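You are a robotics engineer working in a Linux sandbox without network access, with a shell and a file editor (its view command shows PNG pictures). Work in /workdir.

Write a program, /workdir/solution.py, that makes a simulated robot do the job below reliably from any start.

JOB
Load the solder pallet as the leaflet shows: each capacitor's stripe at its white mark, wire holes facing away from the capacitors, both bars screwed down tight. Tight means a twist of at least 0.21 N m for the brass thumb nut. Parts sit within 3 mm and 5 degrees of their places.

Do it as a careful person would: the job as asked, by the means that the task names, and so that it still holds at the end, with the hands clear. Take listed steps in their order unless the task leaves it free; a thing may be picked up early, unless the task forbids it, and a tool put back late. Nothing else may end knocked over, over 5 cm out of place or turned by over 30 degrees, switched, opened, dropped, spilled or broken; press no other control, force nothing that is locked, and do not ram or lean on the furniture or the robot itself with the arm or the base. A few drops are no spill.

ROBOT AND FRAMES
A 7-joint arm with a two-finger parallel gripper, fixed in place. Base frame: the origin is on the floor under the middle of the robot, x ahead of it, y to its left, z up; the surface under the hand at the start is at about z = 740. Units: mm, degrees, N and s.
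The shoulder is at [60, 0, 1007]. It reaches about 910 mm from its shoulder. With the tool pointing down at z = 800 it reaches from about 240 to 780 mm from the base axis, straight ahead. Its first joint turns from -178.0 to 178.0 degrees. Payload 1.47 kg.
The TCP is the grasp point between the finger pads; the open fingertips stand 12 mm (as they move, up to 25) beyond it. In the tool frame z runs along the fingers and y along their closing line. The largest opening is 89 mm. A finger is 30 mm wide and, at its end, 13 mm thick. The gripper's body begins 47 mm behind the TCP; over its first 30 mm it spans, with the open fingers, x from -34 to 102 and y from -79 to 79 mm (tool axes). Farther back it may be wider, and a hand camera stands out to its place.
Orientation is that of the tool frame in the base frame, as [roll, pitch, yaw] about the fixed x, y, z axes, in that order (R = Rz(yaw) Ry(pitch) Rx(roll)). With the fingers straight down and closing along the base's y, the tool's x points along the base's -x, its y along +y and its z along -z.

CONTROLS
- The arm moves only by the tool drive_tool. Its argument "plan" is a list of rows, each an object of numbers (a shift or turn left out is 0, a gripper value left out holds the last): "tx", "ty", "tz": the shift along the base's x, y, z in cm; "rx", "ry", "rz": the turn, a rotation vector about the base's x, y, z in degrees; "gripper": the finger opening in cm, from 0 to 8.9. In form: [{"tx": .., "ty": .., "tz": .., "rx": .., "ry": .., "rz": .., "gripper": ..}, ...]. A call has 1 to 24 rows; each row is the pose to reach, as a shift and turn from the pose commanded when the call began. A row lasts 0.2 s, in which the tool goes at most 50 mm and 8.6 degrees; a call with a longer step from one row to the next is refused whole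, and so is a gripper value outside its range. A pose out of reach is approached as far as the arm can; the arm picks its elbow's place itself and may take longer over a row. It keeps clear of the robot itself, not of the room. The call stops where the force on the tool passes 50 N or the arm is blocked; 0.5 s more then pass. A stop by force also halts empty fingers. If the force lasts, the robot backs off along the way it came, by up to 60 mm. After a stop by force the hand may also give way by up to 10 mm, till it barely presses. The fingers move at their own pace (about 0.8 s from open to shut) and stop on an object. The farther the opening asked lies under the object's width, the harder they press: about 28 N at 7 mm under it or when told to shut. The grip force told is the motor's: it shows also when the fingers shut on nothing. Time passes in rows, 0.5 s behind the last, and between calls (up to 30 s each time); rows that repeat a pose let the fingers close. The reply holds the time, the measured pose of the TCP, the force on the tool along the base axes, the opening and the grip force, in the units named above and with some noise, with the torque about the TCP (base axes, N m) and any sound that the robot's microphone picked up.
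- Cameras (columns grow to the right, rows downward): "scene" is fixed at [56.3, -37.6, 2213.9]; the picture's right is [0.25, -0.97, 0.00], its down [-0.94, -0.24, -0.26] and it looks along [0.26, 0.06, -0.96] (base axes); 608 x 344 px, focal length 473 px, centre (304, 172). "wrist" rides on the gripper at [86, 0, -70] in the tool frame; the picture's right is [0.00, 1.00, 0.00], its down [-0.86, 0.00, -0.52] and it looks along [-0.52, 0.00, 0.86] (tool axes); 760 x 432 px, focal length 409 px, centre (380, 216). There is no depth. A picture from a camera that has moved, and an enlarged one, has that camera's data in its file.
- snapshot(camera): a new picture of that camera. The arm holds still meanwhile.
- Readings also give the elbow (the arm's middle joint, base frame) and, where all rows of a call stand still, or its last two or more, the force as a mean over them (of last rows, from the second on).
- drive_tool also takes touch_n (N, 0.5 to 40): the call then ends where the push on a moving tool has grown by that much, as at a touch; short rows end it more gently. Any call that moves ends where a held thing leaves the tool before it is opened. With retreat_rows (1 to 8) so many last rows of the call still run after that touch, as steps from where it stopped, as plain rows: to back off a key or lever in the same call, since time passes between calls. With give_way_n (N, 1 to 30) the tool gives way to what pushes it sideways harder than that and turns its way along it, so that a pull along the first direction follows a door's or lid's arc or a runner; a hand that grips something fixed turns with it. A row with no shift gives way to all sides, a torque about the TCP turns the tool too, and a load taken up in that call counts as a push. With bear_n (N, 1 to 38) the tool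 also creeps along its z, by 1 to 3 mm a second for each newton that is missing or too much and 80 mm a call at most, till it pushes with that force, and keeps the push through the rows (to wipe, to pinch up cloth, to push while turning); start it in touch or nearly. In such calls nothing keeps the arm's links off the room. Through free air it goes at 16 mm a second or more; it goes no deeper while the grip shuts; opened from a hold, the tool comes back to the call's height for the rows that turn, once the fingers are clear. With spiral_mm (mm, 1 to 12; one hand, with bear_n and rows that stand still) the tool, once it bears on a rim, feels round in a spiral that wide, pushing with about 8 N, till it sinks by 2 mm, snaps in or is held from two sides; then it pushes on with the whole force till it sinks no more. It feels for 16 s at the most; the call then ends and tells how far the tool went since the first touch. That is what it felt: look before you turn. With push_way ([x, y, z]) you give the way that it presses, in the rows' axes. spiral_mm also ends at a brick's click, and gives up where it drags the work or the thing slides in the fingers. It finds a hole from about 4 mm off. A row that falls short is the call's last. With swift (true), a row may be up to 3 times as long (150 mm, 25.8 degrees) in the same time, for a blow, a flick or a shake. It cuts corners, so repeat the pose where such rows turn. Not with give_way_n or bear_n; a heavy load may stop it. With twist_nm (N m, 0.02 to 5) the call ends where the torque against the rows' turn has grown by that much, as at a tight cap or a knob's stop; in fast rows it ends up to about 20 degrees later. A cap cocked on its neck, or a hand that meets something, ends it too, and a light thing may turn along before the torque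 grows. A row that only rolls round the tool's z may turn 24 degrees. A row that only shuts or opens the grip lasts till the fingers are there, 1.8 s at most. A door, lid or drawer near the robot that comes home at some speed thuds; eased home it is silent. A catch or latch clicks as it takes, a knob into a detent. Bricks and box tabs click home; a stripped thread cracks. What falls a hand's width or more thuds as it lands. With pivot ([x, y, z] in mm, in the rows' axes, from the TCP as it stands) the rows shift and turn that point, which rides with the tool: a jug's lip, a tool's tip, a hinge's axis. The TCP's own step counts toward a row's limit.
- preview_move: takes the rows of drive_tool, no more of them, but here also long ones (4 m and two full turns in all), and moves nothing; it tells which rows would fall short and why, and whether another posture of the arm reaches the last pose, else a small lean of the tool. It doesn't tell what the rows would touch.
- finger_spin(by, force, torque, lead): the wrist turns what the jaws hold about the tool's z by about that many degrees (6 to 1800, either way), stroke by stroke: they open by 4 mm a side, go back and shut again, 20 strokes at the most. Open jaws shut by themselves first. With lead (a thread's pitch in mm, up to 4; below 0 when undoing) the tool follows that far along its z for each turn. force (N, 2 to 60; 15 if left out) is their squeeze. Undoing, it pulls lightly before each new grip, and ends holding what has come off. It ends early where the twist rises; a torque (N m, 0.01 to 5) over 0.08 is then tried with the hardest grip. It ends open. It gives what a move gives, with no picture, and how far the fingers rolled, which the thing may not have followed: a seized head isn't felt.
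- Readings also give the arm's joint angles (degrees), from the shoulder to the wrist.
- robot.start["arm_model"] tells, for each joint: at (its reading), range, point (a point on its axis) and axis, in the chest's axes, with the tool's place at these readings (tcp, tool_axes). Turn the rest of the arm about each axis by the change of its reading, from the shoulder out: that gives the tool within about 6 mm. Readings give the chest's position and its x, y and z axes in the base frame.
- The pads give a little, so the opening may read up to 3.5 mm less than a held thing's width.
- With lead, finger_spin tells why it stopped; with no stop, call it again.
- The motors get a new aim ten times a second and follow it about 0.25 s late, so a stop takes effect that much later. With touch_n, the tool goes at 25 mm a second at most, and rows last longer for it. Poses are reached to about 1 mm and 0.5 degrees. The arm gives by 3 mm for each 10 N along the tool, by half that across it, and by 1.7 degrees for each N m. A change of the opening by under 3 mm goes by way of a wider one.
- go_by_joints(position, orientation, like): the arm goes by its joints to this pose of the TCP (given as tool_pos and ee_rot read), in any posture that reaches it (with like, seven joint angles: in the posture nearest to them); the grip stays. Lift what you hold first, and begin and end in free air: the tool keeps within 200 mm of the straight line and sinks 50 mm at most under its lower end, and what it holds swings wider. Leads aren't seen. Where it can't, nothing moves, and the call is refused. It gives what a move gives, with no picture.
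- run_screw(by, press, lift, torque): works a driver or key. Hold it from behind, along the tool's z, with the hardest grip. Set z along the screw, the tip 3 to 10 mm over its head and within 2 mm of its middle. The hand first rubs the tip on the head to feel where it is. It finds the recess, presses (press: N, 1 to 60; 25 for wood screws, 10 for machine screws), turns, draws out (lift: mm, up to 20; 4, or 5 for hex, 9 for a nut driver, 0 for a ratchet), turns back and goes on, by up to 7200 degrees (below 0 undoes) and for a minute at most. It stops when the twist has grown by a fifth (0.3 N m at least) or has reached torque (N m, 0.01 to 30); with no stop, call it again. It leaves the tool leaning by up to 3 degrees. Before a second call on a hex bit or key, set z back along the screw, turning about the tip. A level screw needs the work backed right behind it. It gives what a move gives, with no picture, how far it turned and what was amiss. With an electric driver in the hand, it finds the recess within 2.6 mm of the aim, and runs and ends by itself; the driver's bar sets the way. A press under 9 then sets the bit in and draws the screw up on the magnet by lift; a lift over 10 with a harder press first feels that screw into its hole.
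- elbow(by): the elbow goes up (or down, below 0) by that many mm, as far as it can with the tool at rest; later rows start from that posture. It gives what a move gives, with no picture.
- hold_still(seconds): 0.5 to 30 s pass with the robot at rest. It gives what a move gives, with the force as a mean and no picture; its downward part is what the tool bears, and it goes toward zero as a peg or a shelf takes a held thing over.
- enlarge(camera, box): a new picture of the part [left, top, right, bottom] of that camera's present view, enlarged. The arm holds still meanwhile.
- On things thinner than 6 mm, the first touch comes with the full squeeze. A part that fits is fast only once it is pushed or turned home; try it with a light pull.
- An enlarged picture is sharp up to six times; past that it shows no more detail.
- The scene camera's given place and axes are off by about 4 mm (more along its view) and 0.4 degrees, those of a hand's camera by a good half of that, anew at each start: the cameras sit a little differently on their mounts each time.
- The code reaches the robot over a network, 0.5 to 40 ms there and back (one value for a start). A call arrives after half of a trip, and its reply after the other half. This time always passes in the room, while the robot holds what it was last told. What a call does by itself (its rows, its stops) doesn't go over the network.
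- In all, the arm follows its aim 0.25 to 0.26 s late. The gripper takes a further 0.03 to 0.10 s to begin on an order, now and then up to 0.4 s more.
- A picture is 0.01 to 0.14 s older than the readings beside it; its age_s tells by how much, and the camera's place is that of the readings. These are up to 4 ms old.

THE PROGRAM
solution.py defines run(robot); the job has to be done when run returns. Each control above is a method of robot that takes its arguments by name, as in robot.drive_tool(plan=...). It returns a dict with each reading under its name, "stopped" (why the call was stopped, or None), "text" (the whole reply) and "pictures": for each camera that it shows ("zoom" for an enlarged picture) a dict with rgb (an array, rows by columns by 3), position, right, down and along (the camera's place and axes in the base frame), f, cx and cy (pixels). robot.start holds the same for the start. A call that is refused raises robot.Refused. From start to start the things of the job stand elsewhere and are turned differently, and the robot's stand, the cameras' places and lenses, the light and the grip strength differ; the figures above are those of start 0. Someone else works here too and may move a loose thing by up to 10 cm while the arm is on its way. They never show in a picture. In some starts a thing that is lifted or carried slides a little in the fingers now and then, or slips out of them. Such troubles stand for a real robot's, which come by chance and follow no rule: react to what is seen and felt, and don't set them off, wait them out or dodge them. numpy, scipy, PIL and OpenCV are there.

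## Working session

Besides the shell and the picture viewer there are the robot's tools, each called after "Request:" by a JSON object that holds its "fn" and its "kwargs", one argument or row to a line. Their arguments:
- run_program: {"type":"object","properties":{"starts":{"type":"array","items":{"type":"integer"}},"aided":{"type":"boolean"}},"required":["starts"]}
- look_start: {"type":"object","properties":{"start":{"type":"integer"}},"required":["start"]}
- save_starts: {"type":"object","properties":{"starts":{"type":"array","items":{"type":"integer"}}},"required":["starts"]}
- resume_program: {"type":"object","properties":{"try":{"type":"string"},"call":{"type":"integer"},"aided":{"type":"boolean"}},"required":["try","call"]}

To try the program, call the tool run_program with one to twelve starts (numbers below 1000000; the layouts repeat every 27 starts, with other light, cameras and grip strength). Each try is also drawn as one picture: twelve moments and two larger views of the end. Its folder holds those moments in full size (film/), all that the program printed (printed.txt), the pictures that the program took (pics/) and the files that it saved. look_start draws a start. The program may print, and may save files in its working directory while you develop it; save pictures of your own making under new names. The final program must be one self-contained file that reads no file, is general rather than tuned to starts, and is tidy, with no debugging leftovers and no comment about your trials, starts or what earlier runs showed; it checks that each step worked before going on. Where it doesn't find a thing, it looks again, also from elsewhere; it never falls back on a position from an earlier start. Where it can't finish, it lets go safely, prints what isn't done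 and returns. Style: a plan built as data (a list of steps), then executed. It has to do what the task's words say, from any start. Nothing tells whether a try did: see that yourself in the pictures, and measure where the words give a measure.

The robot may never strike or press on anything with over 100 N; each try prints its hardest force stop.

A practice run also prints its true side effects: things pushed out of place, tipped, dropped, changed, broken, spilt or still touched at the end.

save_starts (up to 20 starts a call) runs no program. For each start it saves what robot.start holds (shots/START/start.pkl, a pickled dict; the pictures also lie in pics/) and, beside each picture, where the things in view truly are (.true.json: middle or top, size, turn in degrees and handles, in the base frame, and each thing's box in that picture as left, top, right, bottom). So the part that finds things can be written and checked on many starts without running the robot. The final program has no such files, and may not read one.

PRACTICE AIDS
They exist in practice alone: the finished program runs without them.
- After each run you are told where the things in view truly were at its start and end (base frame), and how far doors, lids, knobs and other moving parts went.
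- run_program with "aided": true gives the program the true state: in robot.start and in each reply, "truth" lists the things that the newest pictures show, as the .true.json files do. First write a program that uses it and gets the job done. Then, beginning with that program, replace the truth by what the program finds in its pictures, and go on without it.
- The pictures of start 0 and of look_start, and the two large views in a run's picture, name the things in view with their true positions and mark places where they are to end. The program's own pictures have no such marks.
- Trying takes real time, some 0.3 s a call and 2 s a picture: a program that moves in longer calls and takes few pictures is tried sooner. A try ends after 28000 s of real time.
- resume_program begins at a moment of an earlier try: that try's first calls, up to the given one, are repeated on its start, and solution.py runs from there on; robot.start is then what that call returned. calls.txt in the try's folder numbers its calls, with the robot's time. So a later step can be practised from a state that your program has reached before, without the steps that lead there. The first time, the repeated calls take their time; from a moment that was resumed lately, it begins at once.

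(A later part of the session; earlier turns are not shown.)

View /workdir/view/a.png

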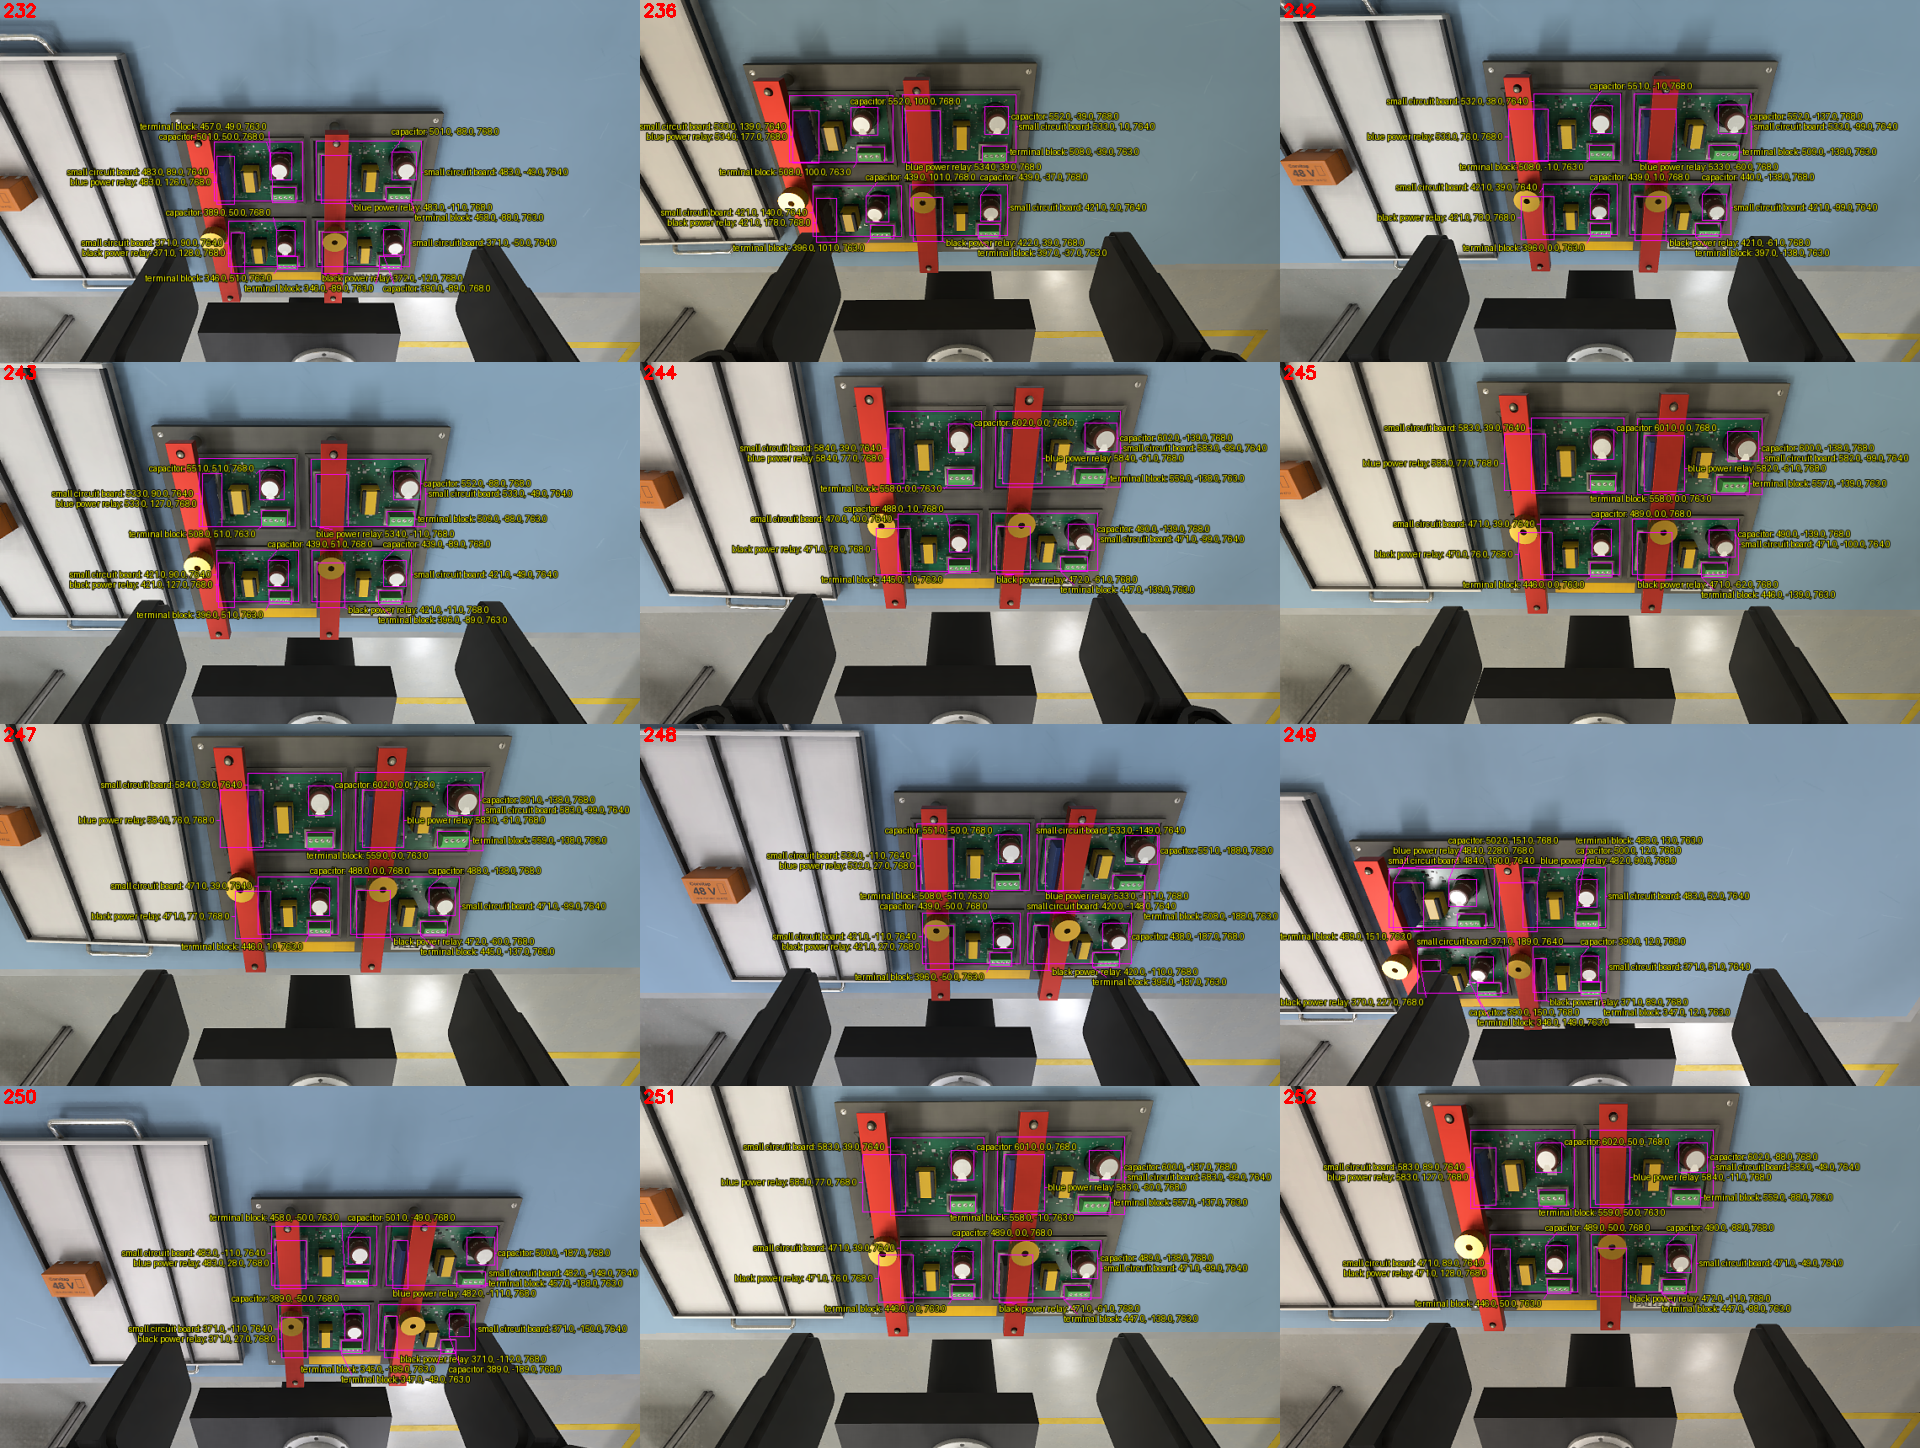

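```bash
cd /workdir && awk '/^STEP put a bar on the left/,/^STEP put a thumb nut on the left/' runs/040_start251/log.txt | grep -v "^   #" | grep -E "STEP|TROUBLE|insert|move|examine|in hand|hold|carrier|SLID|sits|study" | cut -c1-150 | head -130
```

```text
STEP put a bar on the left posts cpu 78.27
  move 1.66 24 (668.3 -362.6 767.7 | 86.1 lean 0.0) -> (526.8 76.7 810.7 | -0.0 lean 0.0)
  examine bar 0.60 (669.0 -358.1 740.0 | 176.0 lean 0.0) free -0.00 (668.9 -358.2 739.8 | 176.0 lean 0.3) rival 0.00
  sits the left posts [ 142.18 -434.72  -43.  ] [-0.    0.   86.06]
  move 1.45 24 (669.0 -358.1 767.7 | 86.0 lean 0.0) -> (526.8 76.7 810.7 | -0.0 lean 0.0)
  in hand 0.85 [-0.05  0.18 -0.13] [-0.    0.   -0.06]
  hold 0.82 0.84 0.98 [-0.02 -0.08 -0.18] [-0.    0.24 -0.  ] was [-0.   -1.    0.01 -0.27 -1.    0.   -0.    0.22  0.   -0.01 -1.   27.67]
  carrier 0.81 [0.03 0.11] -0.02
  insert 0 height 24.63 [ 0.28 -0.29] [-0.16  0.   -0.12]
  hold 0.82 0.85 0.92 [ 0.01 -0.06 -0.11] [-0.    0.22 -0.  ] was [-0.   -1.    0.01 -0.27 -1.    0.   -0.    0.22  0.   -0.01 -1.   27.67]
  carrier 0.81 [-0.03 -0.09] 0.02
  insert 1 height 24.43 [-0.15 -0.9 ] [0.24 0.   0.36]
  hold 0.85 0.85 0.32 [ 0.01 -0.03 -0.01] [-0.    0.09  0.  ] was [-0.   -1.    0.01 -0.27 -1.    0.   -0.    0.22  0.   -0.01 -1.   27.67]
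  carrier 0.79 [-0.03  0.  ] -0.03
  insert 2 height 24.33 [ 2.47 -2.8 ] [-0.16 -0.29 -1.01]
  hold 0.82 0.82 0.73 [ 0.04 -0.02  0.19] [-0.   0.3  0. ] was [-0.   -1.    0.01 -0.27 -1.    0.   -0.    0.22  0.   -0.01 -1.   27.67]
  carrier 0.81 [0.15 0.06] -0.03
  insert 3 height 24.43 [ 0.11 -2.46] [ 0.24 -0.4  -1.37]
  hold 0.83 0.84 0.49 [ 0.01 -0.02  0.1 ] [-0.    0.21  0.  ] was [-0.   -1.    0.01 -0.27 -1.    0.   -0.    0.22  0.   -0.01 -1.   27.67]
  carrier 0.81 [-0.1 -0. ] 0.07
  insert 4 height 24.53 [-2.01  0.4 ] [-0.05  0.1  -1.14]
  hold 0.83 0.83 0.36 [-0.03 -0.03  0.09] [-0.    0.18  0.  ] was [-0.   -1.    0.01 -0.27 -1.    0.   -0.    0.22  0.   -0.01 -1.   27.67]
  carrier 0.82 [ 0.1  -0.03] -0.01
  insert 5 height 24.43 [ 0.11 -2.92] [-0.15  0.2  -1.03]
TROUBLE the bar does not go into its place
  hold 0.81 0.81 0.72 [0.02 0.02 0.55] [-0.    0.06  0.  ] was [-0.   -1.    0.01 -0.27 -1.    0.   -0.    0.22  0.   -0.01 -1.   27.67]
  move 23.21 24 (753.0 -371.0 770.0 | -85.7 lean 50.0) -> (662.6 -302.8 770.0 | 60.0 lean 50.0)
  examine bar 0.95 (754.6 -385.4 740.0 | 4.3 lean 0.0) free 0.01 (754.7 -385.6 739.9 | 4.3 lean 0.5) rival 0.00
  sits the left posts [ 227.6  -462.06  -43.  ] [  0.    -0.   -85.66]
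  move 22.55 24 (753.4 -370.6 770.0 | -85.7 lean 50.0) -> (662.6 -302.8 770.0 | 60.0 lean 50.0)
  in hand 0.94 [0.19 0.17 0.45] [ 0.   -0.    0.08]
  hold 0.94 0.94 0.40 [-0.05  0.02  0.13] [-0.   -0.01  0.  ] was [ -0.01  -0.64   0.77 -12.74  -1.     0.01  -0.     0.18  -0.    -0.77  -0.64  30.77
  move 0.26 24 (671.1 -289.4 767.7 | 60.0 lean 0.0) -> (527.0 76.7 810.7 | -0.0 lean 0.0)
  examine bar 0.95 (671.1 -289.8 740.0 | 149.8 lean 0.0) free 0.00 (671.0 -290.1 739.7 | 149.8 lean 0.1) rival 0.00
  sits the left posts [ 144.18 -366.49  -43.  ] [ 0.   -0.   59.85]
  move 0.00 24 (671.1 -289.8 767.7 | 59.8 lean 0.0) -> (527.0 76.7 810.7 | -0.0 lean 0.0)
  in hand 0.95 [0.08 0.14 0.08] [ 0.   -0.   -0.04]
  hold 0.93 0.94 0.86 [ 0.04 -0.03 -0.13] [-0.    0.14 -0.  ] was [ 0.   -1.   -0.    0.43 -1.   -0.   -0.    0.16  0.    0.   -1.   26.87]
  carrier 0.79 [ 0.01 -0.33] -0.02
  insert 0 height 0.43 [ 0.36 -0.04] [ 0.18 -0.   -0.13]
  examine bar 0.88 (527.0 76.1 783.0 | 89.9 lean 0.0) free 0.05 (528.2 75.9 784.4 | 89.9 lean 1.4) rival 0.00
  sits the left posts [-0.01 -0.25  0.  ] [-0.    0.   -0.01]
STEP put a bar on the right posts cpu 83.09
  move 0.47 24 (541.6 -370.9 767.7 | -90.0 lean 0.0) -> (526.9 -61.3 810.7 | -0.1 lean 0.0)
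  examine bar 0.58 (541.5 -370.8 740.0 | -0.3 lean 0.0) free 0.03 (541.5 -370.6 739.5 | -0.3 lean 0.1) rival 0.00
  sits the right posts [  14.57 -309.42  -43.  ] [-0.    0.   89.73]
  move 0.00 24 (541.5 -370.8 767.7 | -90.3 lean 0.0) -> (526.9 -61.3 810.7 | -0.1 lean 0.0)
  in hand 0.83 [-0.39  0.21 -0.2 ] [-0.    0.    0.05]
  hold 0.84 0.85 0.30 [ 0.01 -0.04  0.1 ] [-0.    0.13  0.  ] was [ 0.   -1.    0.   -0.08 -1.   -0.    0.    0.17 -0.   -0.   -1.   27.5 ]
  carrier 0.82 [0.24 0.24] 0.01
  insert 0 height 24.51 [ 0.23 -0.47] [-0.24 -0.15  0.26]
  hold 0.84 0.86 0.24 [ 0.   -0.05  0.11] [-0.   0.1  0. ] was [ 0.   -1.    0.   -0.08 -1.   -0.    0.    0.17 -0.   -0.   -1.   27.5 ]
  carrier 0.84 [-0.05 -0.1 ] -0.02
  insert 1 height 24.40 [-0.2   0.12] [ 0.16  0.05 -0.01]
  hold 0.83 0.84 0.26 [ 0.02 -0.08  0.01] [-0.    0.07  0.  ] was [ 0.   -1.    0.   -0.08 -1.   -0.    0.    0.17 -0.   -0.   -1.   27.5 ]
  carrier 0.85 [0.11 0.08] 0.01
  insert 2 height 24.20 [-0.88 -3.97] [ 0.16 -0.25 -1.12]
  hold 0.83 0.85 0.28 [ 0.02 -0.06  0.17] [-0.    0.08  0.  ] was [ 0.   -1.    0.   -0.08 -1.   -0.    0.    0.17 -0.   -0.   -1.   27.5 ]
  carrier 0.83 [-0.35 -0.1 ] 0.01
  insert 3 height 24.50 [ 0.77 -3.01] [ 0.26 -0.05 -0.94]
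  hold 0.83 0.86 0.17 [ 0.   -0.07  0.04] [-0.    0.04  0.  ] was [ 0.   -1.    0.   -0.08 -1.   -0.    0.    0.17 -0.   -0.   -1.   27.5 ]
  carrier 0.83 [0.04 0.06] -0.04
  insert 4 height 24.20 [-0.25 -3.42] [ 0.36 -0.05 -1.2 ]
  hold 0.84 0.85 0.18 [-0.01 -0.07 -0.06] [-0.   -0.04  0.  ] was [ 0.   -1.    0.   -0.08 -1.   -0.    0.    0.17 -0.   -0.   -1.   27.5 ]
  carrier 0.84 [ 0.16 -0.25] 0.01
  insert 5 height 24.40 [ 1.03 -2.27] [ 0.15 -0.55 -1.31]
TROUBLE the bar does not go into its place
  hold 0.85 0.87 1.01 [ 0.02 -0.03  0.57] [-0.   -0.03 -0.  ] was [ 0.   -1.    0.   -0.08 -1.   -0.    0.    0.17 -0.   -0.   -1.   27.5 ]
  move 0.26 24 (541.8 -370.1 767.7 | 90.0 lean 0.0) -> (527.0 -61.4 810.7 | -0.1 lean 0.0)
  examine bar 0.80 (542.1 -377.4 740.0 | -0.2 lean 0.0) free 0.00 (542.1 -377.5 739.7 | -0.2 lean 0.1) rival 0.00
  sits the right posts [  15.12 -315.96  -43.  ] [-0.   -0.   89.92]
  move 0.00 24 (542.1 -377.4 767.7 | 89.8 lean 0.0) -> (527.0 -61.4 810.7 | -0.1 lean 0.0)
  in hand 0.84 [-0.09  0.12  0.01] [-0.    0.   -0.21]
  hold 0.84 0.85 0.24 [-0.03 -0.03 -0.17] [-0.    0.02 -0.  ] was [-0.    1.   -0.    0.09  1.    0.   -0.    0.15 -0.   -0.   -1.   27.21]
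  carrier 0.84 [-0.04  0.24] 0.02
  insert 0 height 24.38 [-0.85  1.26] [ 0.18  0.24 -0.19]
  hold 0.84 0.85 0.33 [-0.03 -0.03 -0.29] [-0.   -0.03 -0.  ] was [-0.    1.   -0.    0.09  1.    0.   -0.    0.15 -0.   -0.   -1.   27.21]
  carrier 0.83 [ 0.04 -0.07] -0.03
  insert 1 height 24.19 [ 0.46 -0.31] [-0.12 -0.26 -0.17]
  hold 0.83 0.85 1.08 [ 0.01 -0.05 -0.17] [-0.    0.23 -0.  ] was [-0.    1.   -0.    0.09  1.    0.   -0.    0.15 -0.   -0.   -1.   27.21]
  carrier 0.82 [-0.2  0. ] 0.02
  insert 2 height 24.39 [-1.35 -3.56] [-0.22 -0.06 -1.08]
  hold 0.84 0.84 0.52 [-0.04 -0.   -0.41] [ 0.   -0.02  0.  ] was [-0.    1.   -0.    0.09  1.    0.   -0.    0.15 -0.   -0.   -1.   27.21]
  carrier 0.83 [ 0.18 -0.12] -0.01
  insert 3 height 24.38 [ 1.04 -3.9 ] [ 0.08  0.04 -1.38]
  hold 0.83 0.84 0.58 [-0.01  0.   -0.33] [0. 0. 0.] was [-0.    1.   -0.    0.09  1.    0.   -0.    0.15 -0.   -0.   -1.   27.21]
  carrier 0.83 [-0.21  0.13] 0.03
  insert 4 height 24.29 [ 0.87 -4.13] [-0.13 -0.46 -1.  ]
  hold 0.84 0.84 0.70 [ 0.02  0.   -0.16] [0.  0.1 0. ] was [-0.    1.   -0.    0.09  1.    0.   -0.    0.15 -0.   -0.   -1.   27.21]
  carrier 0.83 [ 0.21 -0.02] -0.01
  insert 5 height 24.29 [-1.58 -1.96] [-0.22 -0.16 -1.19]
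TROUBLE the bar does not go into its place
  hold 0.86 0.86 0.25 [-0.02  0.02  0.09] [ 0.   -0.01  0.  ] was [-0.    1.   -0.    0.09  1.    0.   -0.    0.15 -0.   -0.   -1.   27.21]
  move 0.60 24 (539.3 -368.4 767.7 | -60.0 lean 0.0) -> (527.0 -61.2 810.7 | -0.0 lean 0.0)
  examine bar 0.82 (535.0 -361.5 740.0 | -150.3 lean 0.0) free 0.01 (534.8 -361.1 739.5 | -150.3 lean 0.1) rival 0.00
  sits the right posts [   7.98 -300.25  -43.  ] [ -0.    0.  -60.3]
  move 0.00 24 (535.0 -361.5 767.7 | -60.3 lean 0.0) -> (527.0 -61.2 810.7 | -0.0 lean 0.0)
  in hand 0.84 [-0.14  0.17  0.07] [-0.   -0.    0.08]
  hold 0.83 0.84 0.59 [ 0.02 -0.03 -0.21] [-0.    0.04  0.  ] was [-0.    1.    0.01  0.66  1.    0.    0.    0.15  0.    0.01 -1.   27.87]
  carrier 0.83 [-0.17 -0.18] -0.00
  insert 0 height 24.33 [-0.09 -0.27] [-0.06 -0.09  0.1 ]
  hold 0.83 0.84 1.51 [ 0.06 -0.06 -0.32] [-0.    0.22 -0.  ] was [-0.    1.    0.01  0.66  1.    0.    0.    0.15  0.    0.01 -1.   27.87]
  carrier 0.82 [0.25 0.27] -0.01
  insert 1 height 24.43 [-0.54 -0.44] [-0.06 -0.09  0.1 ]
  hold 0.82 0.85 1.21 [ 0.06 -0.06 -0.17] [-0.    0.21 -0.  ] was [-0.    1.    0.01  0.66  1.    0.    0.    0.15  0.    0.01 -1.   27.87]
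  carrier 0.83 [ 0.03 -0.11] -0.01
  insert 2 height 24.23 [ 1.38 -3.01] [ 0.04  0.01 -1.29]
  hold 0.84 0.86 0.70 [ 0.05 -0.03 -0.13] [-0.    0.09  0.  ] was [-0.    1.    0.01  0.66  1.    0.    0.    0.15  0.    0.01 -1.   27.87]
  carrier 0.83 [-0.16 -0.09] 0.00
  insert 3 height 23.94 [ 1.33 -3.47] [ 0.14 -0.4  -0.89]
  hold 0.84 0.85 0.78 [ 0.02 -0.03 -0.25] [-0.    0.08  0.  ] was [-0.    1.    0.01  0.66  1.    0.    0.    0.15  0.    0.01 -1.   27.87]
  carrier 0.84 [0.1  0.17] 0.01
  insert 4 height 24.24 [ 0.23 -3.19] [ 0.04 -0.39 -1.2 ]
  hold 0.85 0.85 0.87 [ 0.08 -0.02 -0.1 ] [-0.    0.12  0.  ] was [-0.    1.    0.01  0.66  1.    0.    0.    0.15  0.    0.01 -1.   27.87]
  carrier 0.83 [-0.06 -0.08] 0.00
  insert 5 height 23.84 [-0.06 -3.26] [ 0.14 -0.5  -0.9 ]
TROUBLE the bar does not go into its place
  hold 0.87 0.86 0.19 [-0.   -0.01 -0.03] [-0.   -0.07 -0.  ] was [-0.    1.    0.01  0.66  1.    0.    0.    0.15  0.    0.01 -1.   27.87]
  move 0.60 24 (540.5 -368.5 767.7 | -60.0 lean 0.0) -> (527.0 -61.3 810.7 | -0.1 lean 0.0)
  examine bar 0.85 (538.2 -363.9 740.0 | -150.2 lean 0.0) free 0.00 (538.3 -363.7 739.9 | -150.2 lean 1.4) rival 0.00
  sits the right posts [  11.16 -302.69  -43.  ] [ -0.     0.   -60.14]
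  move 0.00 24 (538.2 -363.9 767.7 | -60.2 lean 0.0) -> (527.0 -61.3 810.7 | -0.1 lean 0.0)
  in hand 0.86 [-0.11  0.13 -0.05] [-0.   -0.   -0.32]
  hold 0.85 0.86 1.11 [ 0.04 -0.03 -0.14] [-0.    0.22 -0.  ] was [-0.    1.    0.    0.19  1.    0.   -0.    0.15 -0.    0.   -1.   26.95]
  carrier 0.83 [-0.1 -0.1] -0.01
  insert 0 height 24.15 [1.33 0.55] [ 0.02 -0.25 -0.06]
  hold 0.85 0.86 0.96 [ 0.03 -0.03 -0.15] [-0.    0.17  0.  ] was [-0.    1.    0.    0.19  1.    0.   -0.    0.15 -0.    0.   -1.   26.95]
  carrier 0.80 [0.26 0.01] 0.01
  insert 1 height 24.25 [0.67 0.04] [ 0.02 -0.05 -0.07]
  hold 0.86 0.87 0.77 [ 0.02 -0.01 -0.22] [-0.    0.08  0.  ] was [-0.    1.    0.    0.19  1.    0.   -0.    0.15 -0.    0.   -1.   26.95]
```

```bash
cd /workdir && cat lv.py; awk '/^STEP put a bar on the right/,/TROUBLE/' runs/040_start251/log.txt | cut -c1-130 | head -24; grep -n "BARS\b" src/15_models.py; grep -n "def bar_shape" -A16 src/15_models.py; sed -n 1,140p src/10*.py | head -150
```

```text
# helpers to load the pictures of a run by call number
from lib import *
import re
def pics_of(d):
    fs=sorted(glob.glob(f'{d}/pics/*.png'),key=lambda f:int(f.split('/')[-1].split('_')[0]))[2:]
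    ns=[int(l.split()[0][1:]) for l in open(d+'/log.txt') if l.startswith('   #') and (' snapshot ' in l or ' enlarge ' in l)]
    return dict(zip(ns,fs))
def show(d,ns,cols=3,w=640,out='view/a.png'):
    P=pics_of(d); mont([cv2.resize(cv2.imread(P[n]),(w,w*432//760),interpolation=cv2.INTER_AREA) for n in ns],cols,out,ns)
if __name__=='__main__':
    d=f'runs/{sys.argv[1]}_start{sys.argv[2]}'; ns=[int(a) for a in sys.argv[3:]]
    if not ns: print(list(pics_of(d)))
    else: show(d,ns,3 if len(ns)!=4 else 2,560 if len(ns)>2 else 760)
STEP put a bar on the right posts cpu 83.09
  move 0.47 24 (541.6 -370.9 767.7 | -90.0 lean 0.0) -> (526.9 -61.3 810.7 | -0.1 lean 0.0)
   #557 924.40 drive_tool 17  (541.8 -369.0 828.3 | -90.2 lean 0.3) gap 59.50 F [0.1, 0.4, 0.4] q [-20  37 -22  92  16  55  43]   
   #558 None snapshot 0  (541.8 -369.0 828.3 | -90.2 lean 0.3) gap 59.50 F None q [0]   
  examine bar 0.58 (541.5 -370.8 740.0 | -0.3 lean 0.0) free 0.03 (541.5 -370.6 739.5 | -0.3 lean 0.1) rival 0.00
  sits the right posts [  14.57 -309.42  -43.  ] [-0.    0.   89.73]
  move 0.00 24 (541.5 -370.8 767.7 | -90.3 lean 0.0) -> (526.9 -61.3 810.7 | -0.1 lean 0.0)
   #559 927.20 drive_tool 8  (540.7 -370.6 779.8 | -90.2 lean 0.2) gap 31.50 F [-0.6, 0.3, -0.2] q [-21  41 -21  93  18  49  42]  
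   #560 928.30 drive_tool 3  (541.5 -371.1 780.5 | -90.2 lean 0.2) gap 31.50 F [-0.5, -0.2, -0.3] q [-21  42 -21  92  18  50  42] 
   #561 929.60 drive_tool 4 {'touch_n': 6} (541.8 -370.4 767.6 | -90.2 lean 0.2) gap 31.50 F [0.1, -0.7, -0.5] q [-21  43 -20  92 
   #562 930.90 drive_tool 2  (541.8 -370.4 767.7 | -90.2 lean 0.2) gap 24.20 F [0.0, -0.4, 0.5] q [-21  43 -20  92  18  48  42]   
   #563 None snapshot 0  (541.8 -370.4 767.7 | -90.2 lean 0.2) gap 24.20 F None q [0]   
  in hand 0.83 [-0.39  0.21 -0.2 ] [-0.    0.    0.05]
   #564 932.10 drive_tool 3  (541.3 -370.6 774.9 | -90.2 lean 0.2) gap 24.20 F [0.3, 1.2, -1.7] q [-21  42 -21  92  18  49  42]   
   #565 936.40 drive_tool 19  (528.2 -62.4 848.9 | -0.2 lean 0.1) gap 24.20 F [0.5, -0.3, -1.3] q [ -4  10  -3 126   1  44  -8]   
   #566 None snapshot 0  (528.2 -62.4 848.9 | -0.2 lean 0.1) gap 24.20 F None q [0]   
  hold 0.84 0.85 0.30 [ 0.01 -0.04  0.1 ] [-0.    0.13  0.  ] was [ 0.   -1.    0.   -0.08 -1.   -0.    0.    0.17 -0.   -0.   -1.
   #567 None snapshot 0  (528.2 -62.4 848.9 | -0.2 lean 0.1) gap 24.20 F None q [0]   
  carrier 0.82 [0.24 0.24] 0.01
   #568 937.60 drive_tool 2  (526.7 -59.7 846.7 | 0.3 lean 0.6) gap 24.20 F [-0.2, 0.2, -2.3] q [ -4  10  -3 127   0  43  -8]   
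   #569 938.80 drive_tool 3 {'touch_n': 6} (526.5 -60.9 835.2 | 0.3 lean 0.6) gap 24.20 F [0.4, -0.3, -1.1] q [ -4  11  -3 127   0
   #570 939.90 drive_tool 3  (527.6 -60.8 836.9 | 0.3 lean 0.6) gap 24.20 F [0.1, -0.2, -2.2] q [ -4  11  -3 127   0  42  -8]   
   #571 941.00 drive_tool 3  (526.9 -61.5 836.3 | 0.3 lean 0.6) gap 24.20 F [0.1, -0.7, -1.9] q [ -4  11  -3 127   0  42  -8]   
   #572 942.10 drive_tool 3  (527.5 -60.8 835.7 | 0.3 lean 0.6) gap 24.20 F [0.5, -0.7, -1.2] q [ -4  11  -3 127   0  42  -8]   
175:BARS = Kind("bar", bar_shape(), 2, "red", 11, 180, [UPRIGHT, turn("y", 90)], [(0, 24), (None, 12)], (0, 0, 4.5))
178:KINDS = [BOARDS, BARS, SPARE_RELAYS, BLUE_RELAYS, NUTS, TERMINALS, BLACK_RELAYS, CAPACITORS]
129:def bar_shape():
130-    shape = Shape(3)
131-    shape.box(0, 0, 23.7, 246, 0, 11.7)
132-    for y in (-PIN_SPACING, 0, PIN_SPACING):
133-        shape.ring(0, y, 3.7, 11.8)
134-        shape.ring(0, y, 3.7, -0.1)
135-    for z in (0, 11.8):
136-        shape.paint("red", patch(0, 0, 15, 230, z, 2, 12))
137-    shape.paint("red", patch(0, 0, 24, 230, 6, 2, 8))
138-    return shape
139-
140-
141-def nut_shape():
142-    shape = Shape(1.5)
143-    shape.tube(0, 0, 13.7, 6.5, 18.3)
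144-    shape.tube(0, 0, 7.7, 0, 6.5)
145-    for radius, z in ((13.7, 18.3), (3.3, 18.3), (13.7, 6.5), (7.7, 0), (3.3, 0)):

# ---------------------------------------------------------------- models of the things

def corners(x, y, length, width, z):
    return np.array([[x + i * length / 2, y + j * width / 2, z]
                     for i, j in ((-1, -1), (1, -1), (1, 1), (-1, 1))])


def circle(x, y, radius, z, count):
    angles = np.arange(count) * 2 * np.pi / count
    return np.stack([x + radius * np.cos(angles), y + radius * np.sin(angles), np.full(count, z)], 1)


def patch(x, y, length, width, z, columns, rows):
    u, v = np.meshgrid(np.linspace(-0.5, 0.5, columns) * length, np.linspace(-0.5, 0.5, rows) * width)
    return np.stack([x + u.ravel(), y + v.ravel(), np.full(u.size, z)], 1)


class Shape:
    """A thing's edges, coloured spots and convex solids, in its own frame (origin under its middle).

    Edge points lie step apart. Up to the height of its deck it is a floor that other things may lie on.
    """

    def __init__(self, step, deck=0.0):
        self.step, self.deck = step, deck
        self.points, self.tangents = np.zeros((0, 3)), np.zeros((0, 3))
        self.spots, self.colours = np.zeros((0, 3)), np.zeros(0, str)
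        self.markings, self.tubes, self.solids, self.vertices = [], [], [], np.zeros((0, 3))
        self.planes = np.zeros((0, 14, 4))

    @property
    def middle(self):
        return (self.points.min(0) + self.points.max(0)) / 2

    def line(self, a, b):
        a, b = np.asarray(a, float), np.asarray(b, float)
        count = int(norm(b - a) / self.step + 0.37) + 1
        self.points = np.vstack([self.points, a + np.outer((np.arange(count) + 0.5) / count, b - a)])
        self.tangents = np.vstack([self.tangents, np.tile(unit(b - a), (count, 1))])

    def outline(self, points):
        for a, b in zip(points, np.roll(points, -1, 0)):
            self.line(a, b)

    def markings_on(self, facing, outlines):
        """Outlines on a face; they count only while that face is seen fairly from the front."""
        start = len(self.points)
        for points in outlines:
            self.outline(points)
        self.markings.append((slice(start, len(self.points)), facing))

    def ring(self, x, y, radius, z):
        points = circle(x, y, radius, z, max(10, int(2 * np.pi * radius / self.step)))
        self.points = np.vstack([self.points, points])
        self.tangents = np.vstack([self.tangents, unit(np.cross(UP, points - [x, y, z]))])

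    def paint(self, colour, points):
        self.spots = np.vstack([self.spots, points])
        self.colours = np.concatenate([self.colours, [colour] * len(points)])

    def solid(self, near, far):
        """A prism between two like outlines: it hides what is behind it and is in the hand's way."""
        vertices = np.vstack([near, far])
        planes = np.unique(ConvexHull(vertices).equations.round(4), axis=0)
        self.planes = np.vstack([self.planes, [np.resize(planes, (14, 4))]])
        self.vertices = np.vstack([self.vertices, vertices])
        self.solids.append(vertices)

    def prism(self, near, far):
        self.solid(near, far)
        self.outline(near)
        self.outline(far)
        for a, b in zip(near, far):
            self.line(a, b)

    def box(self, x, y, length, width, low, high, edges=True):
        (self.prism if edges else self.solid)(corners(x, y, length, width, low), corners(x, y, length, width, high))

    def tube(self, x, y, radius, low, high):
        self.tubes.append((x, y, radius, low, high))
        self.solid(circle(x, y, radius, low, 12), circle(x, y, radius, high, 12))

    def fence(self, x, y, length, width, wall, low, high, bevel):
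        """A low wall round a rectangular seat of the given inner size."""
        self.outline(corners(x, y, length + 2 * wall, width + 2 * wall, high))
        self.outline(corners(x, y, length + 2 * wall, width + 2 * wall, low))
        self.outline(corners(x, y, length, width, high - bevel))
        self.outline(corners(x, y, length, width, low))
        for side in (-1, 1):
            self.box(x + side * (length + wall) / 2, y, wall, width + 2 * wall, low, high - bevel, False)
            self.box(x, y + side * (width + wall) / 2, length + 2 * wall, wall, low, high - bevel, False)

    def edges_from(self, eye):
        """Edge points and their tangents, with the contours of round bodies as the eye sees them."""
        counted = np.ones(len(self.points), bool)
        for part, facing in self.markings:
            counted[part] = unit(eye - self.points[part.start]) @ facing > 0.25
        points, tangents = [self.points[counted]], [self.tangents[counted]]
        for x, y, radius, low, high in self.tubes:
            towards = eye[:2] - [x, y]
            if norm(towards) > 1.5 * radius:
                count = int((high - low) / self.step + 0.37) + 1
                heights = low + (high - low) * (np.arange(count) + 0.5) / count
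                for side in (-1, 1):
                    angle = np.radians(bearing(towards)) + side * np.arccos(radius / norm(towards))
                    points.append([x + radius * np.cos(angle), y + radius * np.sin(angle), 0] + np.outer(heights, UP))
                    tangents.append(np.tile(UP, (count, 1)))
        return np.vstack(points), np.vstack(tangents)

    def contains(self, points):
        return (np.einsum("spj,nj->nsp", self.planes[..., :3], points) + self.planes[..., 3] < 0).all(2).any(1)

    def hides(self, points, eye, margin=-0.3):
        """Which lines of sight, from points to the eye (own frame), pass through a solid."""
        normals = self.planes[..., :3].reshape(-1, 3).T
        offsets = self.planes[..., 3].ravel() - margin
        start = (points @ normals + offsets).reshape(len(points), len(self.planes), 14)
        rise = (eye @ normals + offsets).reshape(-1, 14) - start
        crossing = -start / np.where(abs(rise) < 1e-9, 1e-9, rise)
        entry = np.where(rise < 0, crossing, 0).max(2).clip(0)
        leaving = np.where(rise >= 0, crossing, 1).min(2).clip(None, 1)
        return (entry < leaving).any(1)
```

```bash
cd /workdir && ls && wc -l src/*.py solution.py
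```

```text
a.txt
b.txt
ba.py
ba2.py
ba3.py
base.py
build.py
cal.pkl
cal2.pkl
caps.pkl
chk.py
col.pkl
d1.py
d2.py
d3.py
dims.py
ed.py
ends.py
final_031.py
final_032.py
first0.pkl
first1.pkl
g1.py
greens.pkl
lib.py
limes.pkl
ll.py
lv.py
mon.log
mon.sh
mont.py
newcal.py
o0.txt
o1.txt
o2.txt
off.py
pics
rl.py
runs
shots
solution.py
src
src_018
src_019
src_020
src_021
src_026
src_027
src_028
src_028b
src_029
src_030
src_031
src_032
src_040
start0
survey_before.txt
t1.py
t10.py
t11.py
t12.py
t13.py
t14.py
t15.py
t16.py
t17.py
t18.py
t19.py
t2.py
t20.py
t21.py
t22.py
t23.py
t24.py
t25.py
t26.py
t27.py
t28.py
t29.py
t3.py
t30.py
t31.py
t32.py
t33.py
t34.py
t35.py
t36.py
t37.py
t38.py
t39.py
t4.py
t40.py
t41.py
t42.py
t43.py
t44.py
t45.py
t46.py
t47.py
t48.py
t49.py
t5.py
t50.py
t51.py
t52.py
t53.py
t54.py
t55.py
t56.py
t6.py
t7.py
t8.py
t9.py
tidy1.py
view
x1.py
x2.py
x3.py
x4.py
x5.py
x6.py
   100 src/00_head.py
    16 src/05_debug.py
   124 src/10_shapes.py
   178 src/15_models.py
    32 src/17_colour.py
   283 src/20_vision.py
   346 src/25_scene.py
   186 src/30_arm.py
    55 src/32_eye.py
   177 src/35_grasp.py
    87 src/40_pilot.py
   163 src/42_scout.py
   175 src/44_hand.py
   220 src/46_work.py
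    60 src/50_plan.py
  2202 solution.py
  4404 total
```

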